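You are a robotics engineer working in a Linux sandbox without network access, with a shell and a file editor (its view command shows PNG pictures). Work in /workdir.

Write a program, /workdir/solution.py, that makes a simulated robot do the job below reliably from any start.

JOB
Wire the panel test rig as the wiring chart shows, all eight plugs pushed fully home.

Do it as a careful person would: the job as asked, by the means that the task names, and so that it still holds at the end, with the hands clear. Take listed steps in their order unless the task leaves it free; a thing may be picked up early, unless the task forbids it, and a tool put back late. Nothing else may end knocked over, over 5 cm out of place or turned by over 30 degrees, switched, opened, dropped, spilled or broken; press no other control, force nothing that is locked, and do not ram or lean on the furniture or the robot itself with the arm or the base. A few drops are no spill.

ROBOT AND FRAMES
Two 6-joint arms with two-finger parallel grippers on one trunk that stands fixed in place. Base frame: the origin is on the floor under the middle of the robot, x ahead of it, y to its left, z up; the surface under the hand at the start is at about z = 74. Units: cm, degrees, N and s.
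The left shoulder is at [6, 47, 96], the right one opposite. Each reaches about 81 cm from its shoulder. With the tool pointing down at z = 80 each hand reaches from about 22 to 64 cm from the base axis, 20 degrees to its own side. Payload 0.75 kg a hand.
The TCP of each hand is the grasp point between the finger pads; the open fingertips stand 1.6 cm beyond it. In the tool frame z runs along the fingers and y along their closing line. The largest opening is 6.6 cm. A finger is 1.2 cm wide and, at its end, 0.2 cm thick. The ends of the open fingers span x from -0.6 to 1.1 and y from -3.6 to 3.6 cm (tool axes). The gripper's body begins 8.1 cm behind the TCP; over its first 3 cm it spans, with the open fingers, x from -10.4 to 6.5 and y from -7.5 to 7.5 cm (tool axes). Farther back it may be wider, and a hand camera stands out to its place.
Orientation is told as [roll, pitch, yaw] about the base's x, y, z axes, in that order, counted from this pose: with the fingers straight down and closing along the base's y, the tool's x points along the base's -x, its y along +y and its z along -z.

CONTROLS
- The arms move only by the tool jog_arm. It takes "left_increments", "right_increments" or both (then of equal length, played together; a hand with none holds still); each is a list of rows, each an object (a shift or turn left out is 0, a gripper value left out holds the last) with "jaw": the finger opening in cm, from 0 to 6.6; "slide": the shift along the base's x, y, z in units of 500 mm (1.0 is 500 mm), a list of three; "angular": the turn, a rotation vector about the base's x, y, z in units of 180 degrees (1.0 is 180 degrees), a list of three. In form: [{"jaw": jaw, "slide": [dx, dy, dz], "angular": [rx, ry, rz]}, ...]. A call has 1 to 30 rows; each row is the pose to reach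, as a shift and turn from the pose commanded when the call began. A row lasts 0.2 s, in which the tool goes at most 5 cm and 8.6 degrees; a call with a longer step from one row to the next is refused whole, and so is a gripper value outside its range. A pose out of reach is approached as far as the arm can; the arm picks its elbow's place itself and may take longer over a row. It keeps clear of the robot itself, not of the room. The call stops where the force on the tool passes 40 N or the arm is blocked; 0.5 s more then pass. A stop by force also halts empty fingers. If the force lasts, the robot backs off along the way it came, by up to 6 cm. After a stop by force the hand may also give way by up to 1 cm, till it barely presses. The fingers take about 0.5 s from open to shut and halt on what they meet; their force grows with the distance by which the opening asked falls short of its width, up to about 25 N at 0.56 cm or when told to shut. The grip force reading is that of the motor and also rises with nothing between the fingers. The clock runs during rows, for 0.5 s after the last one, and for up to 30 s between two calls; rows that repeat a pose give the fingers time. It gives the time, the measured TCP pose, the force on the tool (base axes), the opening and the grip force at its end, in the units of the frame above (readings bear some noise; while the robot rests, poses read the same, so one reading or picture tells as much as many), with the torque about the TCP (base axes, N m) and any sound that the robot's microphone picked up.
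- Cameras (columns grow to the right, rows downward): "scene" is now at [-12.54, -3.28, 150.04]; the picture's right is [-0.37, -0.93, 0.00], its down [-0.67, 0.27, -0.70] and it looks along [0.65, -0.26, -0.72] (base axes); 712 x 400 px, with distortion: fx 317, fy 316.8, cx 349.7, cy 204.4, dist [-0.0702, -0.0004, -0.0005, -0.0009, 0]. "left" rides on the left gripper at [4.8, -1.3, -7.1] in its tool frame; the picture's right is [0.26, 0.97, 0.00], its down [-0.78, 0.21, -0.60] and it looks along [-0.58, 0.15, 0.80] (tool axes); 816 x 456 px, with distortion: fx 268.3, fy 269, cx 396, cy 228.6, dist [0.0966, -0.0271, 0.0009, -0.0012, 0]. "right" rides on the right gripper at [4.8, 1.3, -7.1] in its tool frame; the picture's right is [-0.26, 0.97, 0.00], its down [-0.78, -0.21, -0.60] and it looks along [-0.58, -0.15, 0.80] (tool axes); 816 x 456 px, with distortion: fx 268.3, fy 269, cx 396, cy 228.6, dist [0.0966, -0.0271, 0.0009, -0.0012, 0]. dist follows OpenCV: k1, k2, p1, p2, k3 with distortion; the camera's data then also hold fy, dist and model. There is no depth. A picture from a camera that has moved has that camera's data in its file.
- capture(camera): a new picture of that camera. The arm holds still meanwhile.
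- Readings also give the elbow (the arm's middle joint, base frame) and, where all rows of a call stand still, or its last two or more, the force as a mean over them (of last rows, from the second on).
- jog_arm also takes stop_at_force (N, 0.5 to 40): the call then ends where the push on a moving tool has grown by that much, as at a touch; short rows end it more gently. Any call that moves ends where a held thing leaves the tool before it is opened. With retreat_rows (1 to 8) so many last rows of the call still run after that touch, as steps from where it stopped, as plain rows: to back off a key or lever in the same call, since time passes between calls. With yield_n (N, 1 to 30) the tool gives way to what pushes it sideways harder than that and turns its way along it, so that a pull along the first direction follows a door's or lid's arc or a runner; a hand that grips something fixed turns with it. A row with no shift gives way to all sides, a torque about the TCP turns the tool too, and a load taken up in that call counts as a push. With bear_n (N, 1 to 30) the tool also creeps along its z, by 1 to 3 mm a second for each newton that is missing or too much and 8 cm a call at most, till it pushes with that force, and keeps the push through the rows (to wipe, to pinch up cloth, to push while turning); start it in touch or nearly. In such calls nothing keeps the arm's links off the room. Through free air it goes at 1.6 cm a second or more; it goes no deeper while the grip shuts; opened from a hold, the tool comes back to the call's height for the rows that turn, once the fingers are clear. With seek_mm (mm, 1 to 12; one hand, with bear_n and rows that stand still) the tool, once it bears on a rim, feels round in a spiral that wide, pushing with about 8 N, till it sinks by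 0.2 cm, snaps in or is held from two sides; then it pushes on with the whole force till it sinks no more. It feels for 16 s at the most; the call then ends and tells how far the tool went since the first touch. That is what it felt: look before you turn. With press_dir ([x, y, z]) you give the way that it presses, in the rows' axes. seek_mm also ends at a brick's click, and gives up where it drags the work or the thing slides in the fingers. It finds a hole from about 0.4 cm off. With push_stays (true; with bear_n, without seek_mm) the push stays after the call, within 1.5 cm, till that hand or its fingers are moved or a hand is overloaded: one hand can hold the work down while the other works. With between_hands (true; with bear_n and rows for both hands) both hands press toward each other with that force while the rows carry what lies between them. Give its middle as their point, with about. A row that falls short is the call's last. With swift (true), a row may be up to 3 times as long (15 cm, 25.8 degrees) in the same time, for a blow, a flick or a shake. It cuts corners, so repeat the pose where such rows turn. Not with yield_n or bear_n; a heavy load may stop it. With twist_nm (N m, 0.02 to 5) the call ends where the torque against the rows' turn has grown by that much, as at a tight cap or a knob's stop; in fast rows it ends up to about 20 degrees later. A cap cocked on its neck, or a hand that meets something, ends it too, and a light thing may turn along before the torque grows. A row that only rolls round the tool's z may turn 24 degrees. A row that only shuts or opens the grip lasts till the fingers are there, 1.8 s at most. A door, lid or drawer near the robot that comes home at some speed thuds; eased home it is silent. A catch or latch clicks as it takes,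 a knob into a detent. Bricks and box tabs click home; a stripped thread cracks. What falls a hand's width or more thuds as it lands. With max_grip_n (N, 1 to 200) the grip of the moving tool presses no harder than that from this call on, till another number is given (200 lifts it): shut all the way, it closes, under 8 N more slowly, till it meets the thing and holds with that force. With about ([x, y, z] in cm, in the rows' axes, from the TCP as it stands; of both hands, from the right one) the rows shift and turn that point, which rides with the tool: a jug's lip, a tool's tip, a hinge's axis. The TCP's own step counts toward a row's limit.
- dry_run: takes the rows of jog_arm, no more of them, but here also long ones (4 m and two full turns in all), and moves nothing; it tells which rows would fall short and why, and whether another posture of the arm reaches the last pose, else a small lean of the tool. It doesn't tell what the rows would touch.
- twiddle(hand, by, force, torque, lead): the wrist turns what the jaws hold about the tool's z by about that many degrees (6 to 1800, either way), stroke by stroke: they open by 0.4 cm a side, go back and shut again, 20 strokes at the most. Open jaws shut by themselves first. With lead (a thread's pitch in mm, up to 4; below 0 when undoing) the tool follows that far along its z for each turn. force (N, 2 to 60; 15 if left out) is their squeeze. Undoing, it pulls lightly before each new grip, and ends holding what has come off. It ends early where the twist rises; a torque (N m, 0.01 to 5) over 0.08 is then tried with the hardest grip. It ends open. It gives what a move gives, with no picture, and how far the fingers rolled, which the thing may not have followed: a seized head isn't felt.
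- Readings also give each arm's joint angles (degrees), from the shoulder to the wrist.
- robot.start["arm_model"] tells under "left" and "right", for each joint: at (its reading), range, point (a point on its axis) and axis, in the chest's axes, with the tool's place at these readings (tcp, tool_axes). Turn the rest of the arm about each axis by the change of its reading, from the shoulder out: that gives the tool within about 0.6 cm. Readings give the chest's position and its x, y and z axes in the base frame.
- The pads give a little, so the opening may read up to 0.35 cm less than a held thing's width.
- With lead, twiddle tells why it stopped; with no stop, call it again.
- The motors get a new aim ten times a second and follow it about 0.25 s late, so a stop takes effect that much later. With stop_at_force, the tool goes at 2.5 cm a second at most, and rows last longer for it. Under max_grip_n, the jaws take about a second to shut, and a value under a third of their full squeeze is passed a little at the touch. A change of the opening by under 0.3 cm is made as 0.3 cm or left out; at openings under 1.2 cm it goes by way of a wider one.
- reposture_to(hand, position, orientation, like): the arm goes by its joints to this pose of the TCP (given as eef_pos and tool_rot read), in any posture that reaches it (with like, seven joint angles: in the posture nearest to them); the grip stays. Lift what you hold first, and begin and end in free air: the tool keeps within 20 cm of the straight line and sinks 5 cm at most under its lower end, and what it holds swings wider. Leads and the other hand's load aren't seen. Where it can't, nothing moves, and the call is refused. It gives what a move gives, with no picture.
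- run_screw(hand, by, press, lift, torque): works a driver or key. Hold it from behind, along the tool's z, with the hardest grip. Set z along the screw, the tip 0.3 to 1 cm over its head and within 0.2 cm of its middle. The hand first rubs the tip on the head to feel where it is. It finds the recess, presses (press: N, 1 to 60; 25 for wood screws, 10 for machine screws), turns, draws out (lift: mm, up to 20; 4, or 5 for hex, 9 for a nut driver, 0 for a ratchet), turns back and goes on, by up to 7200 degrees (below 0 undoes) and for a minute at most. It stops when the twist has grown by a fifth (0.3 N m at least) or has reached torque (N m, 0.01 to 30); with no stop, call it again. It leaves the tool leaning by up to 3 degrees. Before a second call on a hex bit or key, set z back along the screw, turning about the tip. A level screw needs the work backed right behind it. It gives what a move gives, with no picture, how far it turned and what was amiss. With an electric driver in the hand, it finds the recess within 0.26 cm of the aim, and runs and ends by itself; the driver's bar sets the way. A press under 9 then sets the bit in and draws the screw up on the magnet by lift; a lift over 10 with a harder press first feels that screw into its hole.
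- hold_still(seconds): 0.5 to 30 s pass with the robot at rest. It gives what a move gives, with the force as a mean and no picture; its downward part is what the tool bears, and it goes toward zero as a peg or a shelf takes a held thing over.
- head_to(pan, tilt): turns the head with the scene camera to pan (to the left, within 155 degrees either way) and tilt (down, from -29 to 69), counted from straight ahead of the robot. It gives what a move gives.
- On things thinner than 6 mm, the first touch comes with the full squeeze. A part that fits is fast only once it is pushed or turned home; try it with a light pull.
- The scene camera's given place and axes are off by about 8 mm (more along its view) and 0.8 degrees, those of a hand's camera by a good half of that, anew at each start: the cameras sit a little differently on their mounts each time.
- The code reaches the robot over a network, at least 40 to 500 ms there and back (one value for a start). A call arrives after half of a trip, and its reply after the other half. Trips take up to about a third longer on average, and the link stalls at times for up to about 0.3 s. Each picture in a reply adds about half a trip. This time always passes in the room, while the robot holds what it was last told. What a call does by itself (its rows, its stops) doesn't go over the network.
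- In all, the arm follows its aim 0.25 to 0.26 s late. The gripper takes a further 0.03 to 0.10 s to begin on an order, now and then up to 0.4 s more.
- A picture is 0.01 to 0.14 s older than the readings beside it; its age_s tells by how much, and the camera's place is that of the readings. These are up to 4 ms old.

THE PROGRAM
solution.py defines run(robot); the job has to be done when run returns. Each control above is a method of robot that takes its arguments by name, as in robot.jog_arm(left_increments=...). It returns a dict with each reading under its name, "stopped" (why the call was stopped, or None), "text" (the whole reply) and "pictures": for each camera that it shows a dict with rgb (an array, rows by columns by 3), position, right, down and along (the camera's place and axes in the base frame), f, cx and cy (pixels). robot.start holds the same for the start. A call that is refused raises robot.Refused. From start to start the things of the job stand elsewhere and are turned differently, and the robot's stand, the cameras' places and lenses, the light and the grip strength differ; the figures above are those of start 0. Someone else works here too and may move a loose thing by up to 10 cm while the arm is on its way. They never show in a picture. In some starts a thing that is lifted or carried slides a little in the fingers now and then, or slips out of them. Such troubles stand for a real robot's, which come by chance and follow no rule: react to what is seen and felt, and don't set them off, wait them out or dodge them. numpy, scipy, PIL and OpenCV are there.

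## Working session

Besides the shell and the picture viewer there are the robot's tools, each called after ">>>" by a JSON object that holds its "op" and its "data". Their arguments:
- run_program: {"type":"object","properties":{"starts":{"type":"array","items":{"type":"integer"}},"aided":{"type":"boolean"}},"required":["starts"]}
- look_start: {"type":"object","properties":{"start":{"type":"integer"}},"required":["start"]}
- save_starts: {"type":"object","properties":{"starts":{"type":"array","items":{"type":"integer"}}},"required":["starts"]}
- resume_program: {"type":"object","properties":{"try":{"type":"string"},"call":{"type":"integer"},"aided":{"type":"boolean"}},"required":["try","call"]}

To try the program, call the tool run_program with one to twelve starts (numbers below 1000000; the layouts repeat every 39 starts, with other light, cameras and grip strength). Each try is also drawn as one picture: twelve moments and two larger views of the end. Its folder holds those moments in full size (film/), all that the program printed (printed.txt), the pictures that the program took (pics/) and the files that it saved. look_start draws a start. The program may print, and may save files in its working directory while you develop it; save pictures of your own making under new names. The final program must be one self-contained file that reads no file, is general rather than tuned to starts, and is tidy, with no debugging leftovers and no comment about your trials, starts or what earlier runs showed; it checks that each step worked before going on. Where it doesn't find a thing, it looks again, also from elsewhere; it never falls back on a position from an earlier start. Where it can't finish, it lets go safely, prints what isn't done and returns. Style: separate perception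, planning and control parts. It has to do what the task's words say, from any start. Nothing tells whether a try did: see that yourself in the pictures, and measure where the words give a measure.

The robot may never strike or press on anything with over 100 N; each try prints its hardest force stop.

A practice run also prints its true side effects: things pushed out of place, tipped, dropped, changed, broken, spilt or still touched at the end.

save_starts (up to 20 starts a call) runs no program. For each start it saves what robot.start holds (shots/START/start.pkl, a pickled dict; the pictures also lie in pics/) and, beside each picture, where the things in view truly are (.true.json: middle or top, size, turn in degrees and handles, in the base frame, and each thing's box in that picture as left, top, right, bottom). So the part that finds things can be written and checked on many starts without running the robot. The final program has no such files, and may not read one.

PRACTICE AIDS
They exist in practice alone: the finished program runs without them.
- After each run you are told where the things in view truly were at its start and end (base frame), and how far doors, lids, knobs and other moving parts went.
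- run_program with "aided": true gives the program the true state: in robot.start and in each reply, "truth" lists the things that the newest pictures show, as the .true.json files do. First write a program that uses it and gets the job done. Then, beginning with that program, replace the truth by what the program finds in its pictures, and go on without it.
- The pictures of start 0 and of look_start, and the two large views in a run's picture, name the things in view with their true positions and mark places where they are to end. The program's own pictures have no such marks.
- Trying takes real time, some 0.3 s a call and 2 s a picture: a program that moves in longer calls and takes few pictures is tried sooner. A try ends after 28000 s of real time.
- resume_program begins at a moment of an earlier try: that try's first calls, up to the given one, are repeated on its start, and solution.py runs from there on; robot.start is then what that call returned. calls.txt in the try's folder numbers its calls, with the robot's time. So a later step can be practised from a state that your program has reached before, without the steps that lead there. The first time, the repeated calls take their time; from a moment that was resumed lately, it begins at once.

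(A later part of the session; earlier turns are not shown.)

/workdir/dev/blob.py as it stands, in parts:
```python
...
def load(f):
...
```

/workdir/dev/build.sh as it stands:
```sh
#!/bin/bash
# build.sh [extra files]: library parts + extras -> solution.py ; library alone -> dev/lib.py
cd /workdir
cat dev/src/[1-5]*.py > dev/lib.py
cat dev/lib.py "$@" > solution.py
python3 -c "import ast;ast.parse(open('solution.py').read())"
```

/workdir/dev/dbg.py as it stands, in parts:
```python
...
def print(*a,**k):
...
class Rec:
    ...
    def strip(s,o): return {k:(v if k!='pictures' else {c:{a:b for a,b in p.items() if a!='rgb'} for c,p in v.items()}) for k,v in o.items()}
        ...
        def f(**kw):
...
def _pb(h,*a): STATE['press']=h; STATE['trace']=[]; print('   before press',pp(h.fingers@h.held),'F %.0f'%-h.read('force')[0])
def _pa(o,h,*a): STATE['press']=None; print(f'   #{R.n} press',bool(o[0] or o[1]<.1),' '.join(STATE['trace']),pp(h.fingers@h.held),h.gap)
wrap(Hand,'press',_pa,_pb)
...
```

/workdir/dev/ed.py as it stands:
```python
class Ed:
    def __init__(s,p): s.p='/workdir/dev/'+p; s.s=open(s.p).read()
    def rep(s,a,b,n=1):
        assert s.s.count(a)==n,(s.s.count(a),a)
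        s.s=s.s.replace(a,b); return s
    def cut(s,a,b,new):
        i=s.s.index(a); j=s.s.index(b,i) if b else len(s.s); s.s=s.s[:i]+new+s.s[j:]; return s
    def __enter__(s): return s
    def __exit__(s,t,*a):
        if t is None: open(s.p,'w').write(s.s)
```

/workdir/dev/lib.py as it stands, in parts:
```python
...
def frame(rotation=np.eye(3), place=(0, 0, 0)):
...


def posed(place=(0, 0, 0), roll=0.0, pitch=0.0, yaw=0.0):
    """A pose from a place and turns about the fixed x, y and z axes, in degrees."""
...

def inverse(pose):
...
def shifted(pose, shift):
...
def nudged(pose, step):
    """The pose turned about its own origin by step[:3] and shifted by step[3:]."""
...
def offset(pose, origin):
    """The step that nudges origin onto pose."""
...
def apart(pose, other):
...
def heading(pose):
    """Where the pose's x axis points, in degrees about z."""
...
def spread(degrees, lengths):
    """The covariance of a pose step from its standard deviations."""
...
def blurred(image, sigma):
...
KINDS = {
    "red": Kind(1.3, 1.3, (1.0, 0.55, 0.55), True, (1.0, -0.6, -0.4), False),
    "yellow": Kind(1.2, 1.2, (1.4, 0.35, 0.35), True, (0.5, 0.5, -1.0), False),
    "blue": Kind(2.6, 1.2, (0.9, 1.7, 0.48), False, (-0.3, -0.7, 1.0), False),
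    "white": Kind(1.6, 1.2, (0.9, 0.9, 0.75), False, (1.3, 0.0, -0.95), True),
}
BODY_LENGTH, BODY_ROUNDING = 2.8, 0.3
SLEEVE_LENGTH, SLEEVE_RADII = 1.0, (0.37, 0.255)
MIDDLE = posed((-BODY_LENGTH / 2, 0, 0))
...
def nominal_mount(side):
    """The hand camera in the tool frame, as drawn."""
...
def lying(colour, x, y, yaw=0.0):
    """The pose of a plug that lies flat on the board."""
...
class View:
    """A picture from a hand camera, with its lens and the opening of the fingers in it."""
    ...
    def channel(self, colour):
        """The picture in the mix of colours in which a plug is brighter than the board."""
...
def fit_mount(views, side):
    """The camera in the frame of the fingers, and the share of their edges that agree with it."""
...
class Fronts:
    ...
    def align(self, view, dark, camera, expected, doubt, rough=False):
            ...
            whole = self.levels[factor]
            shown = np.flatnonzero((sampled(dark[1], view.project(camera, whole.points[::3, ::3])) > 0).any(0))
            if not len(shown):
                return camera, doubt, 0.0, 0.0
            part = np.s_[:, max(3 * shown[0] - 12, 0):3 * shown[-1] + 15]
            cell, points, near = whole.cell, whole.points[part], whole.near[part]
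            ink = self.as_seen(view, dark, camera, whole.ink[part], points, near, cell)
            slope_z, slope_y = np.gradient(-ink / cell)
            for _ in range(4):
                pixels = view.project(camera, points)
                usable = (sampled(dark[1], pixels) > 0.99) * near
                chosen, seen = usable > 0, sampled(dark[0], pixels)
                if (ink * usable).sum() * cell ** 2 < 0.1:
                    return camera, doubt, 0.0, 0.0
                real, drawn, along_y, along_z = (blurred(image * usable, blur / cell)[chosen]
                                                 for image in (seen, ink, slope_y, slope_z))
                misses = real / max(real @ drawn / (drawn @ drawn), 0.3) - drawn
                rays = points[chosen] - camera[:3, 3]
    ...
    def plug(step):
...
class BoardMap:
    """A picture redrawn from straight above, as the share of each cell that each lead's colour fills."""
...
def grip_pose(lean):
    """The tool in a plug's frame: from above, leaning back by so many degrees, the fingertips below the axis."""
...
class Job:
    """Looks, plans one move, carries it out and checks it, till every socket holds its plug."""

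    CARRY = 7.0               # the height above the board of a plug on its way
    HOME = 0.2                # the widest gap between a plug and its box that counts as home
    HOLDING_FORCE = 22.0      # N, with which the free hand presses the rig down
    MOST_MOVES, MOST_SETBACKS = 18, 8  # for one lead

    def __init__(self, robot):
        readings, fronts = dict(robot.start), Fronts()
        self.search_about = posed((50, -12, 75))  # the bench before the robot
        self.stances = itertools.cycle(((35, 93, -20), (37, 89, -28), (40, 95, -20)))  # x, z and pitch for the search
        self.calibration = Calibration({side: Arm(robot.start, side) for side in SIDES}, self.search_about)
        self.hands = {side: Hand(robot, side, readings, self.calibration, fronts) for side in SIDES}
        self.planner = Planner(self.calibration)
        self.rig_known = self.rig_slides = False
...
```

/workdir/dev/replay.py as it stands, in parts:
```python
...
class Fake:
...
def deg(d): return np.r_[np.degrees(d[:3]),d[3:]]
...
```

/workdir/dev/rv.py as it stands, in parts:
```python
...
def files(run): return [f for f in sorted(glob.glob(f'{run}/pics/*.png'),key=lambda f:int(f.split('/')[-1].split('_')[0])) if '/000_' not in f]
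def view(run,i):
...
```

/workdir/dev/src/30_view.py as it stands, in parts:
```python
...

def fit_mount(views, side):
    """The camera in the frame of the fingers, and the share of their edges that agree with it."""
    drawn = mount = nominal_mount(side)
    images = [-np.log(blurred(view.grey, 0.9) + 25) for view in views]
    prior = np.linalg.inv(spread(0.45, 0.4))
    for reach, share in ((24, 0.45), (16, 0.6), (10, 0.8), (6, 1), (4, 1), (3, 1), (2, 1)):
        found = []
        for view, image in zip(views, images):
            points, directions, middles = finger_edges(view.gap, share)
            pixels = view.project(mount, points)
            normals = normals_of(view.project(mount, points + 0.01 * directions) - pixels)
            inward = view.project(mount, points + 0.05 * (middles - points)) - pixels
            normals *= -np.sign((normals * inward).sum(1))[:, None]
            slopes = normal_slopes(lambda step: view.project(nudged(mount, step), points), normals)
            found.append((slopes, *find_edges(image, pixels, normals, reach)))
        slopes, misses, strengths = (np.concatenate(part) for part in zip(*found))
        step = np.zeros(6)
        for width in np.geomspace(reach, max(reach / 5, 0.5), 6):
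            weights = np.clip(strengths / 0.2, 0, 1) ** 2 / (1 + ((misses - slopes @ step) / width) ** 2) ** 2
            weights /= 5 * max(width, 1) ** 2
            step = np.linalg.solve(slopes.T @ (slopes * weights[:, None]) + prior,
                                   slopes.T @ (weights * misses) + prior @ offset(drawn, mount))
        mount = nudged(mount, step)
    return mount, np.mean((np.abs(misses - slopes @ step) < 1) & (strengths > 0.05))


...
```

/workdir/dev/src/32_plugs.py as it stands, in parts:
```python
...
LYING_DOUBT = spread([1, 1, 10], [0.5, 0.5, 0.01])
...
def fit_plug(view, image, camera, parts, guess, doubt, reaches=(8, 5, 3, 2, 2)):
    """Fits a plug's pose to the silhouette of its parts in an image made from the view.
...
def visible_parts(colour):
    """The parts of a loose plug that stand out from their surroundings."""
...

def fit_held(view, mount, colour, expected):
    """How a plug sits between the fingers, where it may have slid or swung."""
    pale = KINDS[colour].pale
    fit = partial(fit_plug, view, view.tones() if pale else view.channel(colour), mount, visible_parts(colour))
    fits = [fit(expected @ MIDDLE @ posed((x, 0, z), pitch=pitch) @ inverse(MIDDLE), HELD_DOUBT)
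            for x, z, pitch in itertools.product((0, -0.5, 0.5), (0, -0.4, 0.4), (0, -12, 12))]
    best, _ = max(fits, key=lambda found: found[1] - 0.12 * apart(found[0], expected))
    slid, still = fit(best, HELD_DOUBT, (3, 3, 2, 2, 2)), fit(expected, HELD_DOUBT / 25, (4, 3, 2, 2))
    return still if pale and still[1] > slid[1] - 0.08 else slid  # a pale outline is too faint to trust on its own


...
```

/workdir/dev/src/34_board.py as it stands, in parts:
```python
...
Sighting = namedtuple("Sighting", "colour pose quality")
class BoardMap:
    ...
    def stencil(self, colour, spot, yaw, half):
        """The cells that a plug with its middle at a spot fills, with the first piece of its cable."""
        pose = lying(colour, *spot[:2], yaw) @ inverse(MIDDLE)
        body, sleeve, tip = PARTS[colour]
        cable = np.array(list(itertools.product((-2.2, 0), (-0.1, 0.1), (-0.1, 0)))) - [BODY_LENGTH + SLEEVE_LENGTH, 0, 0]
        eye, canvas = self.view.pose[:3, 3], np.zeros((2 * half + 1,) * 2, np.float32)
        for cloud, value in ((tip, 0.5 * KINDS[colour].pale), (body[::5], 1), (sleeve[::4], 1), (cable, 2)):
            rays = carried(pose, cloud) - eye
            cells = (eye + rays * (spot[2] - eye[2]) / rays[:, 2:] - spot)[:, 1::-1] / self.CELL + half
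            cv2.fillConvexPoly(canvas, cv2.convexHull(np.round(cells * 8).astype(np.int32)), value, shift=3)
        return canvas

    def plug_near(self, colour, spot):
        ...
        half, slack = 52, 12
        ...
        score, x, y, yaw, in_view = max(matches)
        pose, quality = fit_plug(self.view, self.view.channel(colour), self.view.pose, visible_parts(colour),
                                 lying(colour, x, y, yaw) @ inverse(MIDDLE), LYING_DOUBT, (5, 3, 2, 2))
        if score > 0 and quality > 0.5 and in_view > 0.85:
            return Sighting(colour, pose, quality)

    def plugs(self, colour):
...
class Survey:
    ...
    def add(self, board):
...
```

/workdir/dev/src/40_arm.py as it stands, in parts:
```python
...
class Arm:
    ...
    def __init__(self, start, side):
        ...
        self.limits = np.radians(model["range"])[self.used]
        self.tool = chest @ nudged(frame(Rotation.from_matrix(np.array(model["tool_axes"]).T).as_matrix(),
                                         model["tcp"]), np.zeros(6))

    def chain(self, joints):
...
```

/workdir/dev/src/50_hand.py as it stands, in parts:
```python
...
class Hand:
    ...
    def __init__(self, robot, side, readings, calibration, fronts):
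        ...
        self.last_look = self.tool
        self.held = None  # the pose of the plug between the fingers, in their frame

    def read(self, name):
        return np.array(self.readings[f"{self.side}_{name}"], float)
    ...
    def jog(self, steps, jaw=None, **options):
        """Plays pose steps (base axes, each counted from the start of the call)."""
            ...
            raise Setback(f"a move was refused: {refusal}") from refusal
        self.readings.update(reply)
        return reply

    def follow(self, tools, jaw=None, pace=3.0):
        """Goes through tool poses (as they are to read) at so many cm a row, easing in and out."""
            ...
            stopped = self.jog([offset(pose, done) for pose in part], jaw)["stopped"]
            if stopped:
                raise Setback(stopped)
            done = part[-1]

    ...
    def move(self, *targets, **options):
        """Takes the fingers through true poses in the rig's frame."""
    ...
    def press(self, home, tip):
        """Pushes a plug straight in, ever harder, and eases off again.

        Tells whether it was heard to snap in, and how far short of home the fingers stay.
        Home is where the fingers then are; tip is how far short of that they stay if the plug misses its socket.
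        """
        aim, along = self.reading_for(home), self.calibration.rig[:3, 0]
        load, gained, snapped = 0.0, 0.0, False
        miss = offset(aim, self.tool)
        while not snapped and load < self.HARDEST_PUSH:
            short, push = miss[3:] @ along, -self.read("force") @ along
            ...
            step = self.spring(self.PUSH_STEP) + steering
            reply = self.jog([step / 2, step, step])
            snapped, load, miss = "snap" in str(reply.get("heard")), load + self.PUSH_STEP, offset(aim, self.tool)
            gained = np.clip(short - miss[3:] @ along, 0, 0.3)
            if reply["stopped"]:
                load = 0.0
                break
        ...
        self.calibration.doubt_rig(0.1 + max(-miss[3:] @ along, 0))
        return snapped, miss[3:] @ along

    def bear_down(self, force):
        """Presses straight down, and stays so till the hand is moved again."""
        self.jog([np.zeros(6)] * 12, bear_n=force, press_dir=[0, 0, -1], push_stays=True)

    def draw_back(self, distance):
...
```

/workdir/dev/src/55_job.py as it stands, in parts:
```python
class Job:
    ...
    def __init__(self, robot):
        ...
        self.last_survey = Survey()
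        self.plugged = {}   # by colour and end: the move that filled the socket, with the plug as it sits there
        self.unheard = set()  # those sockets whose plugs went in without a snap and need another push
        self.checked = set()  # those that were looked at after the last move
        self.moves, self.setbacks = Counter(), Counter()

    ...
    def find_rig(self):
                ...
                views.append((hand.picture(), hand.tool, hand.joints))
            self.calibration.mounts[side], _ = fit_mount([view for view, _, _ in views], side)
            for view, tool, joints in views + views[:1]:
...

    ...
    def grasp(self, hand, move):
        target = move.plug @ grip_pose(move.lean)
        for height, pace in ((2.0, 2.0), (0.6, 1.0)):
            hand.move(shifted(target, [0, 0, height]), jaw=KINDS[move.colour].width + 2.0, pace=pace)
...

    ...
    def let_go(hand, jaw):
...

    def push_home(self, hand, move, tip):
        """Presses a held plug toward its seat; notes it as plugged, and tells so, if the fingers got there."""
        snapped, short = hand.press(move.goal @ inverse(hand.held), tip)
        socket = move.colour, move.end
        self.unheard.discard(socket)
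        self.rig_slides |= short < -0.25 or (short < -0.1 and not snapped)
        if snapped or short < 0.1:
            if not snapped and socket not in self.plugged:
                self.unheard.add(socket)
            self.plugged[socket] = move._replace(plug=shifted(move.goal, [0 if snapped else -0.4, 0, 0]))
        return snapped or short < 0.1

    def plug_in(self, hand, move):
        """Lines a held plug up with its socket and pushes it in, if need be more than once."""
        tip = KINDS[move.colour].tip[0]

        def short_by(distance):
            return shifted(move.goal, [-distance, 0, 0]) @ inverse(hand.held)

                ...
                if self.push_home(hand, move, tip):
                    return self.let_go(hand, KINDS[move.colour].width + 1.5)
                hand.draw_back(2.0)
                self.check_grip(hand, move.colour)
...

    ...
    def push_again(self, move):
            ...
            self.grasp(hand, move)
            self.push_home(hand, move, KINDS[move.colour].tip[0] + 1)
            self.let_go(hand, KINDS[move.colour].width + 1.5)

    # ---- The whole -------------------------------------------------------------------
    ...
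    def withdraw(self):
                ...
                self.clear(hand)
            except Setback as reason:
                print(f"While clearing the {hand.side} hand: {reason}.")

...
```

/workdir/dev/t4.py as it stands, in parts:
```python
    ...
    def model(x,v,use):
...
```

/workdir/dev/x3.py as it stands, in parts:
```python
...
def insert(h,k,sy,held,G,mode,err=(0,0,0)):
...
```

View /workdir/view/a.png

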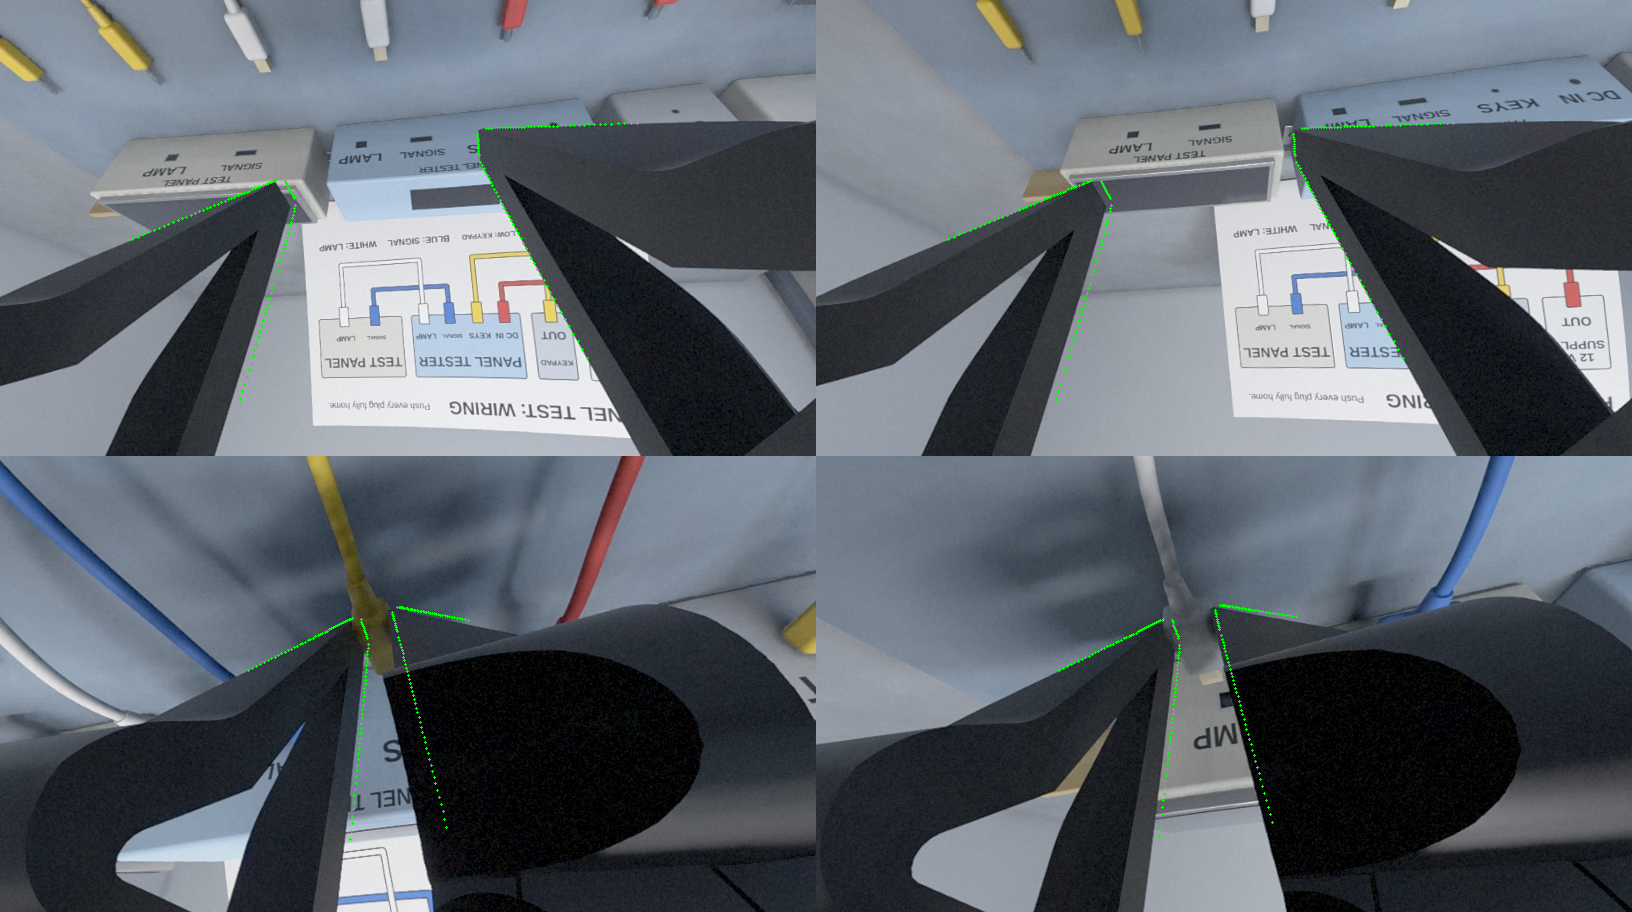

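```bash
cd /workdir && cat > dev/t35.py <<'E'
from replay import *
import os
def cases():
    for run in sorted(glob.glob('runs/017*')+glob.glob('runs/02[1-9]*')):
        if not os.path.exists(run+'/log.pkl'): continue
        F=Fake(run); caps=[(o,F.log[i-1][2]) for i,(n,_,o) in enumerate(F.log) if n=='capture']
        for s,idx in (('right',(0,1)),('left',(2,3))):
            vs=[]
            for i in idx:
                p=dict(caps[i][0]['pictures'][s]); p['rgb']=np.array(Image.open(F.files[i]).convert('RGB'))
                vs.append(View(p,float(caps[i][1][s+'_finger_gap'])))
            yield run[5:],s,vs
if __name__=='__main__':
    for name,s,vs in cases():
        m,q=fit_mount(vs,s); d=deg(offset(m,nominal_mount(s)))
        if q<.9 or np.abs(d[3:]).max()>.6: print(name,s,'%.2f'%q,d)
E
python3 dev/t35.py
```

```text
017_start39 right 0.98 [ 0.32 -0.2  -0.3  -0.23 -0.55  1.2 ]
017_start58 right 1.00 [-0.15 -0.23 -0.11  0.   -0.09  0.65]
021_start46 right 0.97 [-0.47  0.11 -0.13 -0.82  0.29  0.52]
021_start46 left 0.99 [-0.12 -0.44 -0.11 -0.63  0.03  0.31]
021_start53 right 1.00 [ 0.26 -0.33 -0.18 -0.75 -0.22  0.53]
021_start66 left 0.94 [-0.05 -0.49 -0.04 -0.44 -0.64 -0.21]
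021_start70 right 0.99 [-0.06 -0.49  0.13 -0.28 -0.13  0.84]
022_start51 right 0.98 [-0.1  -0.28  0.18  0.21 -0.15 -0.79]
022_start54 right 0.97 [-0.21 -0.37  0.43 -0.09 -0.05  0.99]
022_start56 right 0.99 [ 0.07 -0.06 -0.05  0.06  0.87 -0.53]
022_start57 left 0.99 [-0.24 -0.47 -0.29 -0.63  0.35  0.9 ]
022_start59 left 0.99 [-0.05  0.18 -0.3   0.05 -0.44  0.78]
022_start62 left 0.99 [-0.48  0.05  0.01 -0.08  0.33  0.81]
023_start65 left 0.99 [-0.17 -0.23 -0.28 -0.09  0.12 -0.68]
023_start72 left 0.98 [-0.33  0.17 -0.04 -0.28 -0.02  0.61]
024_start73 right 0.99 [-0.29  0.09 -0.16 -0.63 -0.29  1.07]
024_start73 left 0.99 [-0.27 -0.01 -0.   -0.16  0.19  0.61]
024_start75 right 1.00 [ 0.17 -0.51 -0.04  0.18 -0.65 -0.38]
024_start82 right 0.70 [ 0.25 -0.29 -0.49 -0.84  0.25  0.11]
024_start86 left 0.61 [ 0.31 -0.28 -0.51 -0.45  0.27  0.62]
```

```bash
cd /workdir && python3 - <<'E'
import sys; sys.path.insert(0,'dev')
from ed import Ed
with Ed('src/50_hand.py') as e:
    e.rep('''        """Presses straight down, and stays so till the hand is moved again."""
        self.jog([np.zeros(6)] * 12, bear_n=force, press_dir=[0, 0, -1], push_stays=True)
''','''        """Presses straight down, lightly at first, and stays so till the hand is moved again."""
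        for push in (force / 4, force, force):
            stopped = self.jog([np.zeros(6)] * 9, bear_n=push, press_dir=[0, 0, -1], push_stays=True)["stopped"]
            if push == force and not stopped:
                break
''')
with Ed('src/55_job.py') as e:
    e.rep('''            except Setback as reason:
                print(f"Setback: {reason}.")''','''            except (Setback, np.linalg.LinAlgError) as reason:
                print(f"Setback: {reason}.")''')
    e.rep('''self.calibration.mounts[side], _ = fit_mount(''','''self.calibration.mounts[side] = fit_mount(''')
with Ed('src/40_arm.py') as e:
    e.rep('''        self.tool = chest @ nudged(frame(Rotation.from_matrix(np.array(model["tool_axes"]).T).as_matrix(),
                                         model["tcp"]), np.zeros(6))
''','''        self.tool = chest @ frame(Rotation.from_matrix(np.array(model["tool_axes"]).T).as_matrix(), model["tcp"])
''')
with Ed('src/34_board.py') as e:
    e.rep('''        cable = np.array(list(itertools.product((-2.2, 0), (-0.1, 0.1), (-0.1, 0)))) - [BODY_LENGTH + SLEEVE_LENGTH, 0, 0]
''','''        cable = np.array(list(itertools.product((-2.2, 0), (-0.1, 0.1), (-0.1, 0)))) + [sleeve[:, 0].min(), 0, 0]
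''')
with Ed('src/30_view.py') as e:
    e.rep('''def fit_mount(views, side):
    """The camera in the frame of the fingers, and the share of their edges that agree with it."""
    drawn = mount = nominal_mount(side)
    images = [-np.log(blurred(view.grey, 0.9) + 25) for view in views]
    prior = np.linalg.inv(spread(0.45, 0.4))
''','''def fit_mount(views, side):
    """The camera in the frame of the fingers: of the fits from many guesses, the one that most edges agree with."""
    drawn = nominal_mount(side)
    images = [-np.log(blurred(view.grey, 0.9) + 25) for view in views]
    fits = [refine_mount(views, images, shifted(drawn, shift), drawn)
            for shift in itertools.product((0, -0.8, 0.8), repeat=3)]
    return max(fits, key=lambda fit: fit[1])[0]


def refine_mount(views, images, mount, drawn):
    """Fits a guess at the camera's seat to the fingers' edges; gives it with the share of them that agree."""
    prior = np.linalg.inv(spread(0.45, 0.5))
''')
E
dev/build.sh dev/dbg.py; cat > dev/t36.py <<'E'
from t35 import *
for name,s,vs in cases():
    t=time.time(); d0=nominal_mount(s); ims=[-np.log(blurred(v.grey,.9)+25) for v in vs]
    fits=[refine_mount(vs,ims,shifted(d0,sh),d0) for sh in itertools.product((0,-.8,.8),repeat=3)]
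    m,q=max(fits,key=lambda f:f[1]); good=[f for f in fits if f[1]>q-.03]
    sp=max(apart(f[0],m) for f in good)
    if q<.96 or fits[0][1]<q-.03 or len(good)<8 or sp>.06: print(name,s,'%.2f first %.2f'%(q,fits[0][1]),len(good),'spread %.2f'%sp,deg(offset(m,d0)),'%.1fs'%(time.time()-t))
E
python3 dev/t36.py
```

```text
017_start58 left 0.95 first 0.95 18 spread 0.00 [-0.26 -0.2   0.25 -0.34  0.45  0.33] 0.4s
021_start66 left 0.95 first 0.94 19 spread 0.00 [-0.06 -0.48 -0.05 -0.44 -0.64 -0.21] 0.4s
023_start63 left 0.96 first 0.96 27 spread 0.01 [-0.31 -0.16 -0.06  0.01  0.34 -0.14] 0.4s
024_start82 right 0.97 first 0.70 10 spread 0.00 [ 0.35 -0.23 -0.16 -0.99  0.36  0.55] 0.4s
024_start86 left 0.95 first 0.95 13 spread 0.00 [-0.   -0.68 -0.12 -0.52  0.42  1.  ] 0.4s
```

```bash
cd /workdir && python3 - <<'E'
import pickle,glob,os
for d in sorted(glob.glob('runs/017*')+glob.glob('runs/02[1-9]*')):
    if not os.path.exists(d+'/log.pkl'): continue
    L=pickle.load(open(d+'/log.pkl','rb'))
    h=[(i,o['heard']) for i,(n,k,o) in enumerate(L) if o.get('heard')]
    if len(h)!=8 or '75' in d or any('snap' not in str(x[1]) for x in h): print(d,h)
L=pickle.load(open('runs/024_start75/log.pkl','rb'))
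for i in list(range(160,172))+list(range(180,198)):
    n,k,o=L[i]; print(i,n,o.get('right_eef_pos'),o.get('right_tool_rot'),o.get('right_force'),o.get('right_finger_gap'),o.get('right_grip_force'),o.get('heard'))
E
```

```text
runs/017_start50 [(34, 'snap'), (74, 'snap'), (154, 'snap'), (182, 'snap'), (209, 'snap'), (304, 'snap'), (333, 'snap')]
runs/024_start75 [(33, 'snap'), (59, 'snap'), (138, 'snap'), (184, 'snap'), (222, 'snap'), (292, 'snap'), (320, 'snap'), (362, 'snap')]
160 jog_arm [54.56, -24.56, 79.66] [1.5, -7.1, -0.7] [-3.3, -0.7, -2.2] 2.48 32.6 None
161 jog_arm [54.61, -24.6, 79.65] [1.5, -7.2, -0.9] [-11.4, -2.3, -2.1] 2.48 33.8 None
162 jog_arm [54.62, -24.56, 79.68] [1.4, -7.0, -1.0] [-14.7, -3.1, -4.9] 2.48 33.0 None
163 jog_arm [54.63, -24.56, 79.68] [1.4, -6.8, -0.9] [-13.4, -1.3, -6.0] 2.48 33.3 None
164 jog_arm [54.91, -24.59, 79.74] [1.5, -7.4, -0.9] [-11.7, 1.0, -5.6] 2.48 33.2 None
165 jog_arm [54.99, -24.57, 79.83] [1.3, -7.0, -0.9] [-28.0, -6.2, -6.0] 2.48 33.3 None
166 jog_arm [55.2, -24.6, 79.89] [1.6, -7.2, -0.9] [-21.7, -2.0, -6.2] 2.48 33.0 None
167 jog_arm [55.24, -24.6, 79.9] [1.6, -7.1, -0.8] [-34.2, -7.7, -6.4] 2.48 33.3 None
168 jog_arm [55.24, -24.58, 79.88] [1.4, -7.4, -0.7] [-0.2, 0.4, 5.3] 2.48 33.1 None
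169 jog_arm [55.5, -24.46, 79.89] [1.8, -8.1, -0.7] [3.5, 2.2, -0.4] 4.08 0.2 None
170 jog_arm [53.45, -24.57, 86.07] [1.4, -7.6, -0.7] [7.8, 3.6, -2.0] 4.08 0.1 None
171 jog_arm [52.35, -24.59, 86.67] [0.7, -18.3, -0.5] [7.4, 3.3, -1.0] 4.08 0.1 None
180 capture None None None None None None
181 jog_arm [54.64, -24.68, 81.1] [0.5, -17.7, -1.3] [-6.2, -2.3, 1.9] 4.58 0.0 None
182 jog_arm [54.98, -24.79, 80.09] [0.0, -18.3, -1.0] [-6.4, -3.7, 1.7] 4.58 0.0 None
183 jog_arm [55.16, -24.47, 79.78] [0.9, -18.7, -1.4] [-0.6, 1.2, 2.4] 4.58 0.0 None
184 jog_arm [55.2, -24.68, 79.65] [0.8, -18.9, -1.7] [-2.0, -0.2, 4.8] 2.5 33.9 snap
185 jog_arm [55.2, -24.69, 79.65] [0.8, -18.9, -1.6] [-3.1, -0.1, 3.1] 2.5 33.2 None
186 jog_arm [55.3, -24.7, 79.62] [0.7, -19.3, -1.2] [-2.3, 1.9, 3.1] 2.5 32.9 None
187 jog_arm [55.3, -24.7, 79.62] [0.8, -19.3, -1.3] [-3.6, 1.0, 0.2] 2.5 33.0 None
188 jog_arm [55.31, -24.71, 79.63] [0.8, -19.3, -1.2] [-6.1, 2.2, -1.3] 2.49 32.7 None
189 jog_arm [55.31, -24.72, 79.64] [0.8, -19.3, -1.3] [-15.6, -2.5, -2.9] 2.49 33.8 None
190 jog_arm [55.33, -24.73, 79.64] [0.8, -19.3, -1.2] [-17.9, -1.5, -5.1] 2.49 33.1 None
191 jog_arm [55.35, -24.75, 79.65] [0.7, -19.3, -0.9] [-20.0, -2.0, -4.9] 2.49 32.9 None
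192 jog_arm [55.36, -24.77, 79.66] [0.8, -19.2, -1.1] [-27.4, -5.7, -5.5] 2.48 32.0 None
193 jog_arm [55.38, -24.77, 79.66] [0.8, -19.2, -1.3] [-30.1, -5.4, -7.2] 2.48 33.2 None
194 jog_arm [55.39, -24.78, 79.66] [0.8, -19.2, -1.4] [-37.1, -6.9, -6.4] 2.48 32.9 None
195 jog_arm [55.36, -24.76, 79.64] [0.4, -19.8, -1.1] [3.2, 1.5, 3.8] 2.48 33.6 None
196 jog_arm [55.35, -24.75, 79.64] [0.5, -19.8, -1.2] [0.2, 0.5, -0.2] 4.08 0.0 None
197 jog_arm [53.02, -24.85, 85.7] [0.4, -19.2, -1.2] [7.3, 3.0, -2.2] 4.08 0.0 None
```

```bash
cd /workdir && python3 - <<'E'
import sys; sys.path.insert(0,'dev')
from ed import Ed
with Ed('src/34_board.py') as e:
    e.rep('''        pose, quality = fit_plug(self.view, self.view.channel(colour), self.view.pose, visible_parts(colour),
                                 lying(colour, x, y, yaw) @ inverse(MIDDLE), LYING_DOUBT, (5, 3, 2, 2))
        if score > 0 and quality > 0.5 and in_view > 0.85:
            return Sighting(colour, pose, quality)
''','''        if score <= 0 or in_view <= 0.85:
            return None
        pose, quality = fit_lying(self.view, colour, lying(colour, x, y, yaw) @ inverse(MIDDLE))
        return Sighting(colour, pose, quality) if quality > 0.5 else None
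''')
with Ed('src/32_plugs.py') as e:
    e.rep('''def fit_held(view''','''def fit_lying(view, colour, guess):
    """How a plug lies on the board, from a guess that may be some way off along its length."""
    fit = partial(fit_plug, view, view.channel(colour), view.pose, visible_parts(colour))
    fits = [fit(guess @ posed((x, 0, 0)), LYING_DOUBT, (5, 3, 2, 2)) for x in (0, -0.5, 0.5)]
    return max(fits, key=lambda found: found[1])


def fit_held(view''')
with Ed('src/50_hand.py') as e:
    e.rep('''        self.held = None  # the pose of the plug between the fingers, in their frame
''','''        self.held = None      # the pose of the plug between the fingers, in their frame
        self.snapped = False  # whether that plug has been heard to snap into its socket
''')
    e.rep('''        self.readings.update(reply)
        return reply
''','''        self.readings.update(reply)
        self.snapped |= "snap" in str(reply.get("heard"))
        return reply
''')
    e.rep('''        """Pushes a plug straight in, ever harder, and eases off again.

        Tells whether it was heard to snap in, and how far short of home the fingers stay.
        Home is''','''        """Pushes a plug straight in, ever harder till it snaps in; eases off and tells how far short of home it stays.

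        Home is''')
    e.rep('''        load, gained, snapped = 0.0, 0.0, False
        miss = offset(aim, self.tool)
        while not snapped and''','''        load, gained, miss = 0.0, 0.0, offset(aim, self.tool)
        while not self.snapped and''')
    e.rep('''            reply = self.jog([step / 2, step, step])
            snapped, load, miss = "snap" in str(reply.get("heard")), load + self.PUSH_STEP, offset(aim, self.tool)
''','''            stopped = self.jog([step / 2, step, step])["stopped"]
            load, miss = load + self.PUSH_STEP, offset(aim, self.tool)
''')
    e.rep('''            if reply["stopped"]:
                load = 0.0''','''            if stopped:
                load = 0.0''')
    e.rep("        return snapped, miss[3:] @ along\n","        return miss[3:] @ along\n")
with Ed('src/55_job.py') as e:
    e.rep('''        self.plugged = {}   # by colour and end: the move that filled the socket, with the plug as it sits there
        self.unheard = set()  # those sockets whose plugs went in without a snap and need another push
        self.checked = set()  # those that were looked at after the last move
''','''        self.plugged = {}     # by colour and end: the move that filled the socket, with the plug as it sits there
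        self.unheard = set()  # those sockets whose plugs have not been heard to snap in
        self.checked = set()  # those that were looked at after the last move
''')
    e.rep('''        target = move.plug @ grip_pose(move.lean)
        for height''','''        target, hand.snapped = move.plug @ grip_pose(move.lean), False
        for height''')
    e.cut('''    def push_home(self''','''    def plug_in(self''','''    def push_home(self, hand, move, tip):
        """Presses a held plug toward its seat; if the fingers get there, lets go of it and tells so."""
        short, socket = hand.press(move.goal @ inverse(hand.held), tip), (move.colour, move.end)
        self.rig_slides |= short < -0.25 or (short < -0.1 and not hand.snapped)
        if socket not in self.plugged:
            if not hand.snapped and short > 0.1:
                return False
            self.unheard.add(socket)
        self.plugged[socket] = move._replace(plug=shifted(move.goal, [0 if hand.snapped else -0.4, 0, 0]))
        try:
            self.let_go(hand, KINDS[move.colour].width + 1.5)
        finally:
            if hand.snapped:
                self.unheard.discard(socket)
        return True

''')
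    e.rep('''                    return self.let_go(hand, KINDS[move.colour].width + 1.5)
''','''                    return
''')
    e.rep('''            self.push_home(hand, move, KINDS[move.colour].tip[0] + 1)
            self.let_go(hand, KINDS[move.colour].width + 1.5)
''','''            self.push_home(hand, move, KINDS[move.colour].tip[0] + 1)
''')
s=open('dev/dbg.py').read()
s=s.replace("bool(o[0] or o[1]<.1)","bool(h.snapped or o<.1)")
open('dev/dbg.py','w').write(s)
E
grep -n "unheard" dev/src/55_job.py
```

```text
19:        self.unheard = set()  # those sockets whose plugs have not been heard to snap in
32:        return socket in self.plugged and socket not in self.unheard and -self.plugged[socket].plug[0, 3] < self.HOME
163:            self.unheard.add(socket)
169:                self.unheard.discard(socket)
```

```bash
cd /workdir && python3 - <<'E'
import sys; sys.path.insert(0,'dev')
from ed import Ed
with Ed('src/55_job.py') as e:
    e.rep('''        self.plugged = {}     # by colour and end: the move that filled the socket, with the plug as it sits there
        self.unheard = set()  # those sockets whose plugs have not been heard to snap in
        self.checked = set()  # those that were looked at after the last move
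''','''        self.plugged = {}           # by colour and end: the move that filled the socket, with the plug as it sits
        self.pushes_due = Counter()  # for those sockets whose plugs have not been heard to snap in
        self.checked = set()        # the sockets that were looked at after the last move
'''.replace('{}           #','{}            #').replace('set()        #','set()         #'))
    e.rep('''        return socket in self.plugged and socket not in self.unheard and -self.plugged[socket].plug[0, 3] < self.HOME
''','''        return socket in self.plugged and self.pushes_due[socket] <= 0 and -self.plugged[socket].plug[0, 3] < self.HOME
''')
    e.rep('''            self.unheard.add(socket)
''','''            self.pushes_due[socket] = self.MOST_PUSHES
''')
    e.rep('''        try:
            self.let_go(hand, KINDS[move.colour].width + 1.5)
        finally:
            if hand.snapped:
                self.unheard.discard(socket)
''','''        self.let_go(hand, KINDS[move.colour].width + 1.5)
        self.pushes_due[socket] = 0 if hand.snapped else self.pushes_due[socket] - 1
''')
    e.rep('''    MOST_MOVES, MOST_SETBACKS = 18, 8  # for one lead
''','''    MOST_PUSHES = 4           # on one plug
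    MOST_MOVES = 18           # with one lead
    MOST_SETBACKS = 8         # with one lead
''')
    e.rep("            for _ in range(4):\n                hand.run_up","            for _ in range(self.MOST_PUSHES):\n                hand.run_up")
E
dev/build.sh dev/dbg.py; awk 'length>120{print FILENAME": "FNR": "length}' dev/lib.py; cat > dev/t37.py <<'E'
from replay import *
for run in sys.argv[1:]:
    R=Fake(run); o=BoardMap.plug_near
    def pn(b,k,spot):
        p=o(b,k,spot)
        if b.view.pose[2,3]<25 and k=='white': print(run,R.pics,p and (p.pose[:3,3],round(heading(p.pose)),round(p.quality,2)))
        return p
    BoardMap.plug_near=pn
    try: lib.run(R)
    except Stop: pass
    BoardMap.plug_near=o
    print([l.strip()[:150] for l in open(run+('/trace.txt' if '024' in run else '/printed.txt')) if 'hover' in l][-1])
E
python3 dev/t37.py runs/021_start66 runs/024_start86
```

```text
runs/021_start66 14 (array([-6.51, -4.49,  0.6 ]), 0, np.float64(1.0))
runs/021_start66 68 (array([ -6.38, -13.52,   0.6 ]), 4, np.float64(1.0))
DIVERGED at 319 capture jog_arm
hover (-5.87 -13.49 0.60 | -0.2 0.0 4.1) q0.71 TRUE (-1.27 -7.14 3.20|0 91) (-7.59 -13.53 0.60|4 90)
runs/024_start86 14 (array([-6.51, -4.5 ,  0.6 ]), 0, np.float64(0.99))
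DIVERGED at 137 capture jog_arm
hover (-5.99 -13.43 0.60 | -0.1 0.0 4.0) q0.73 TRUE (-1.38 -7.23 3.20|0 91) (-7.89 -13.52 0.60|4 90)
```

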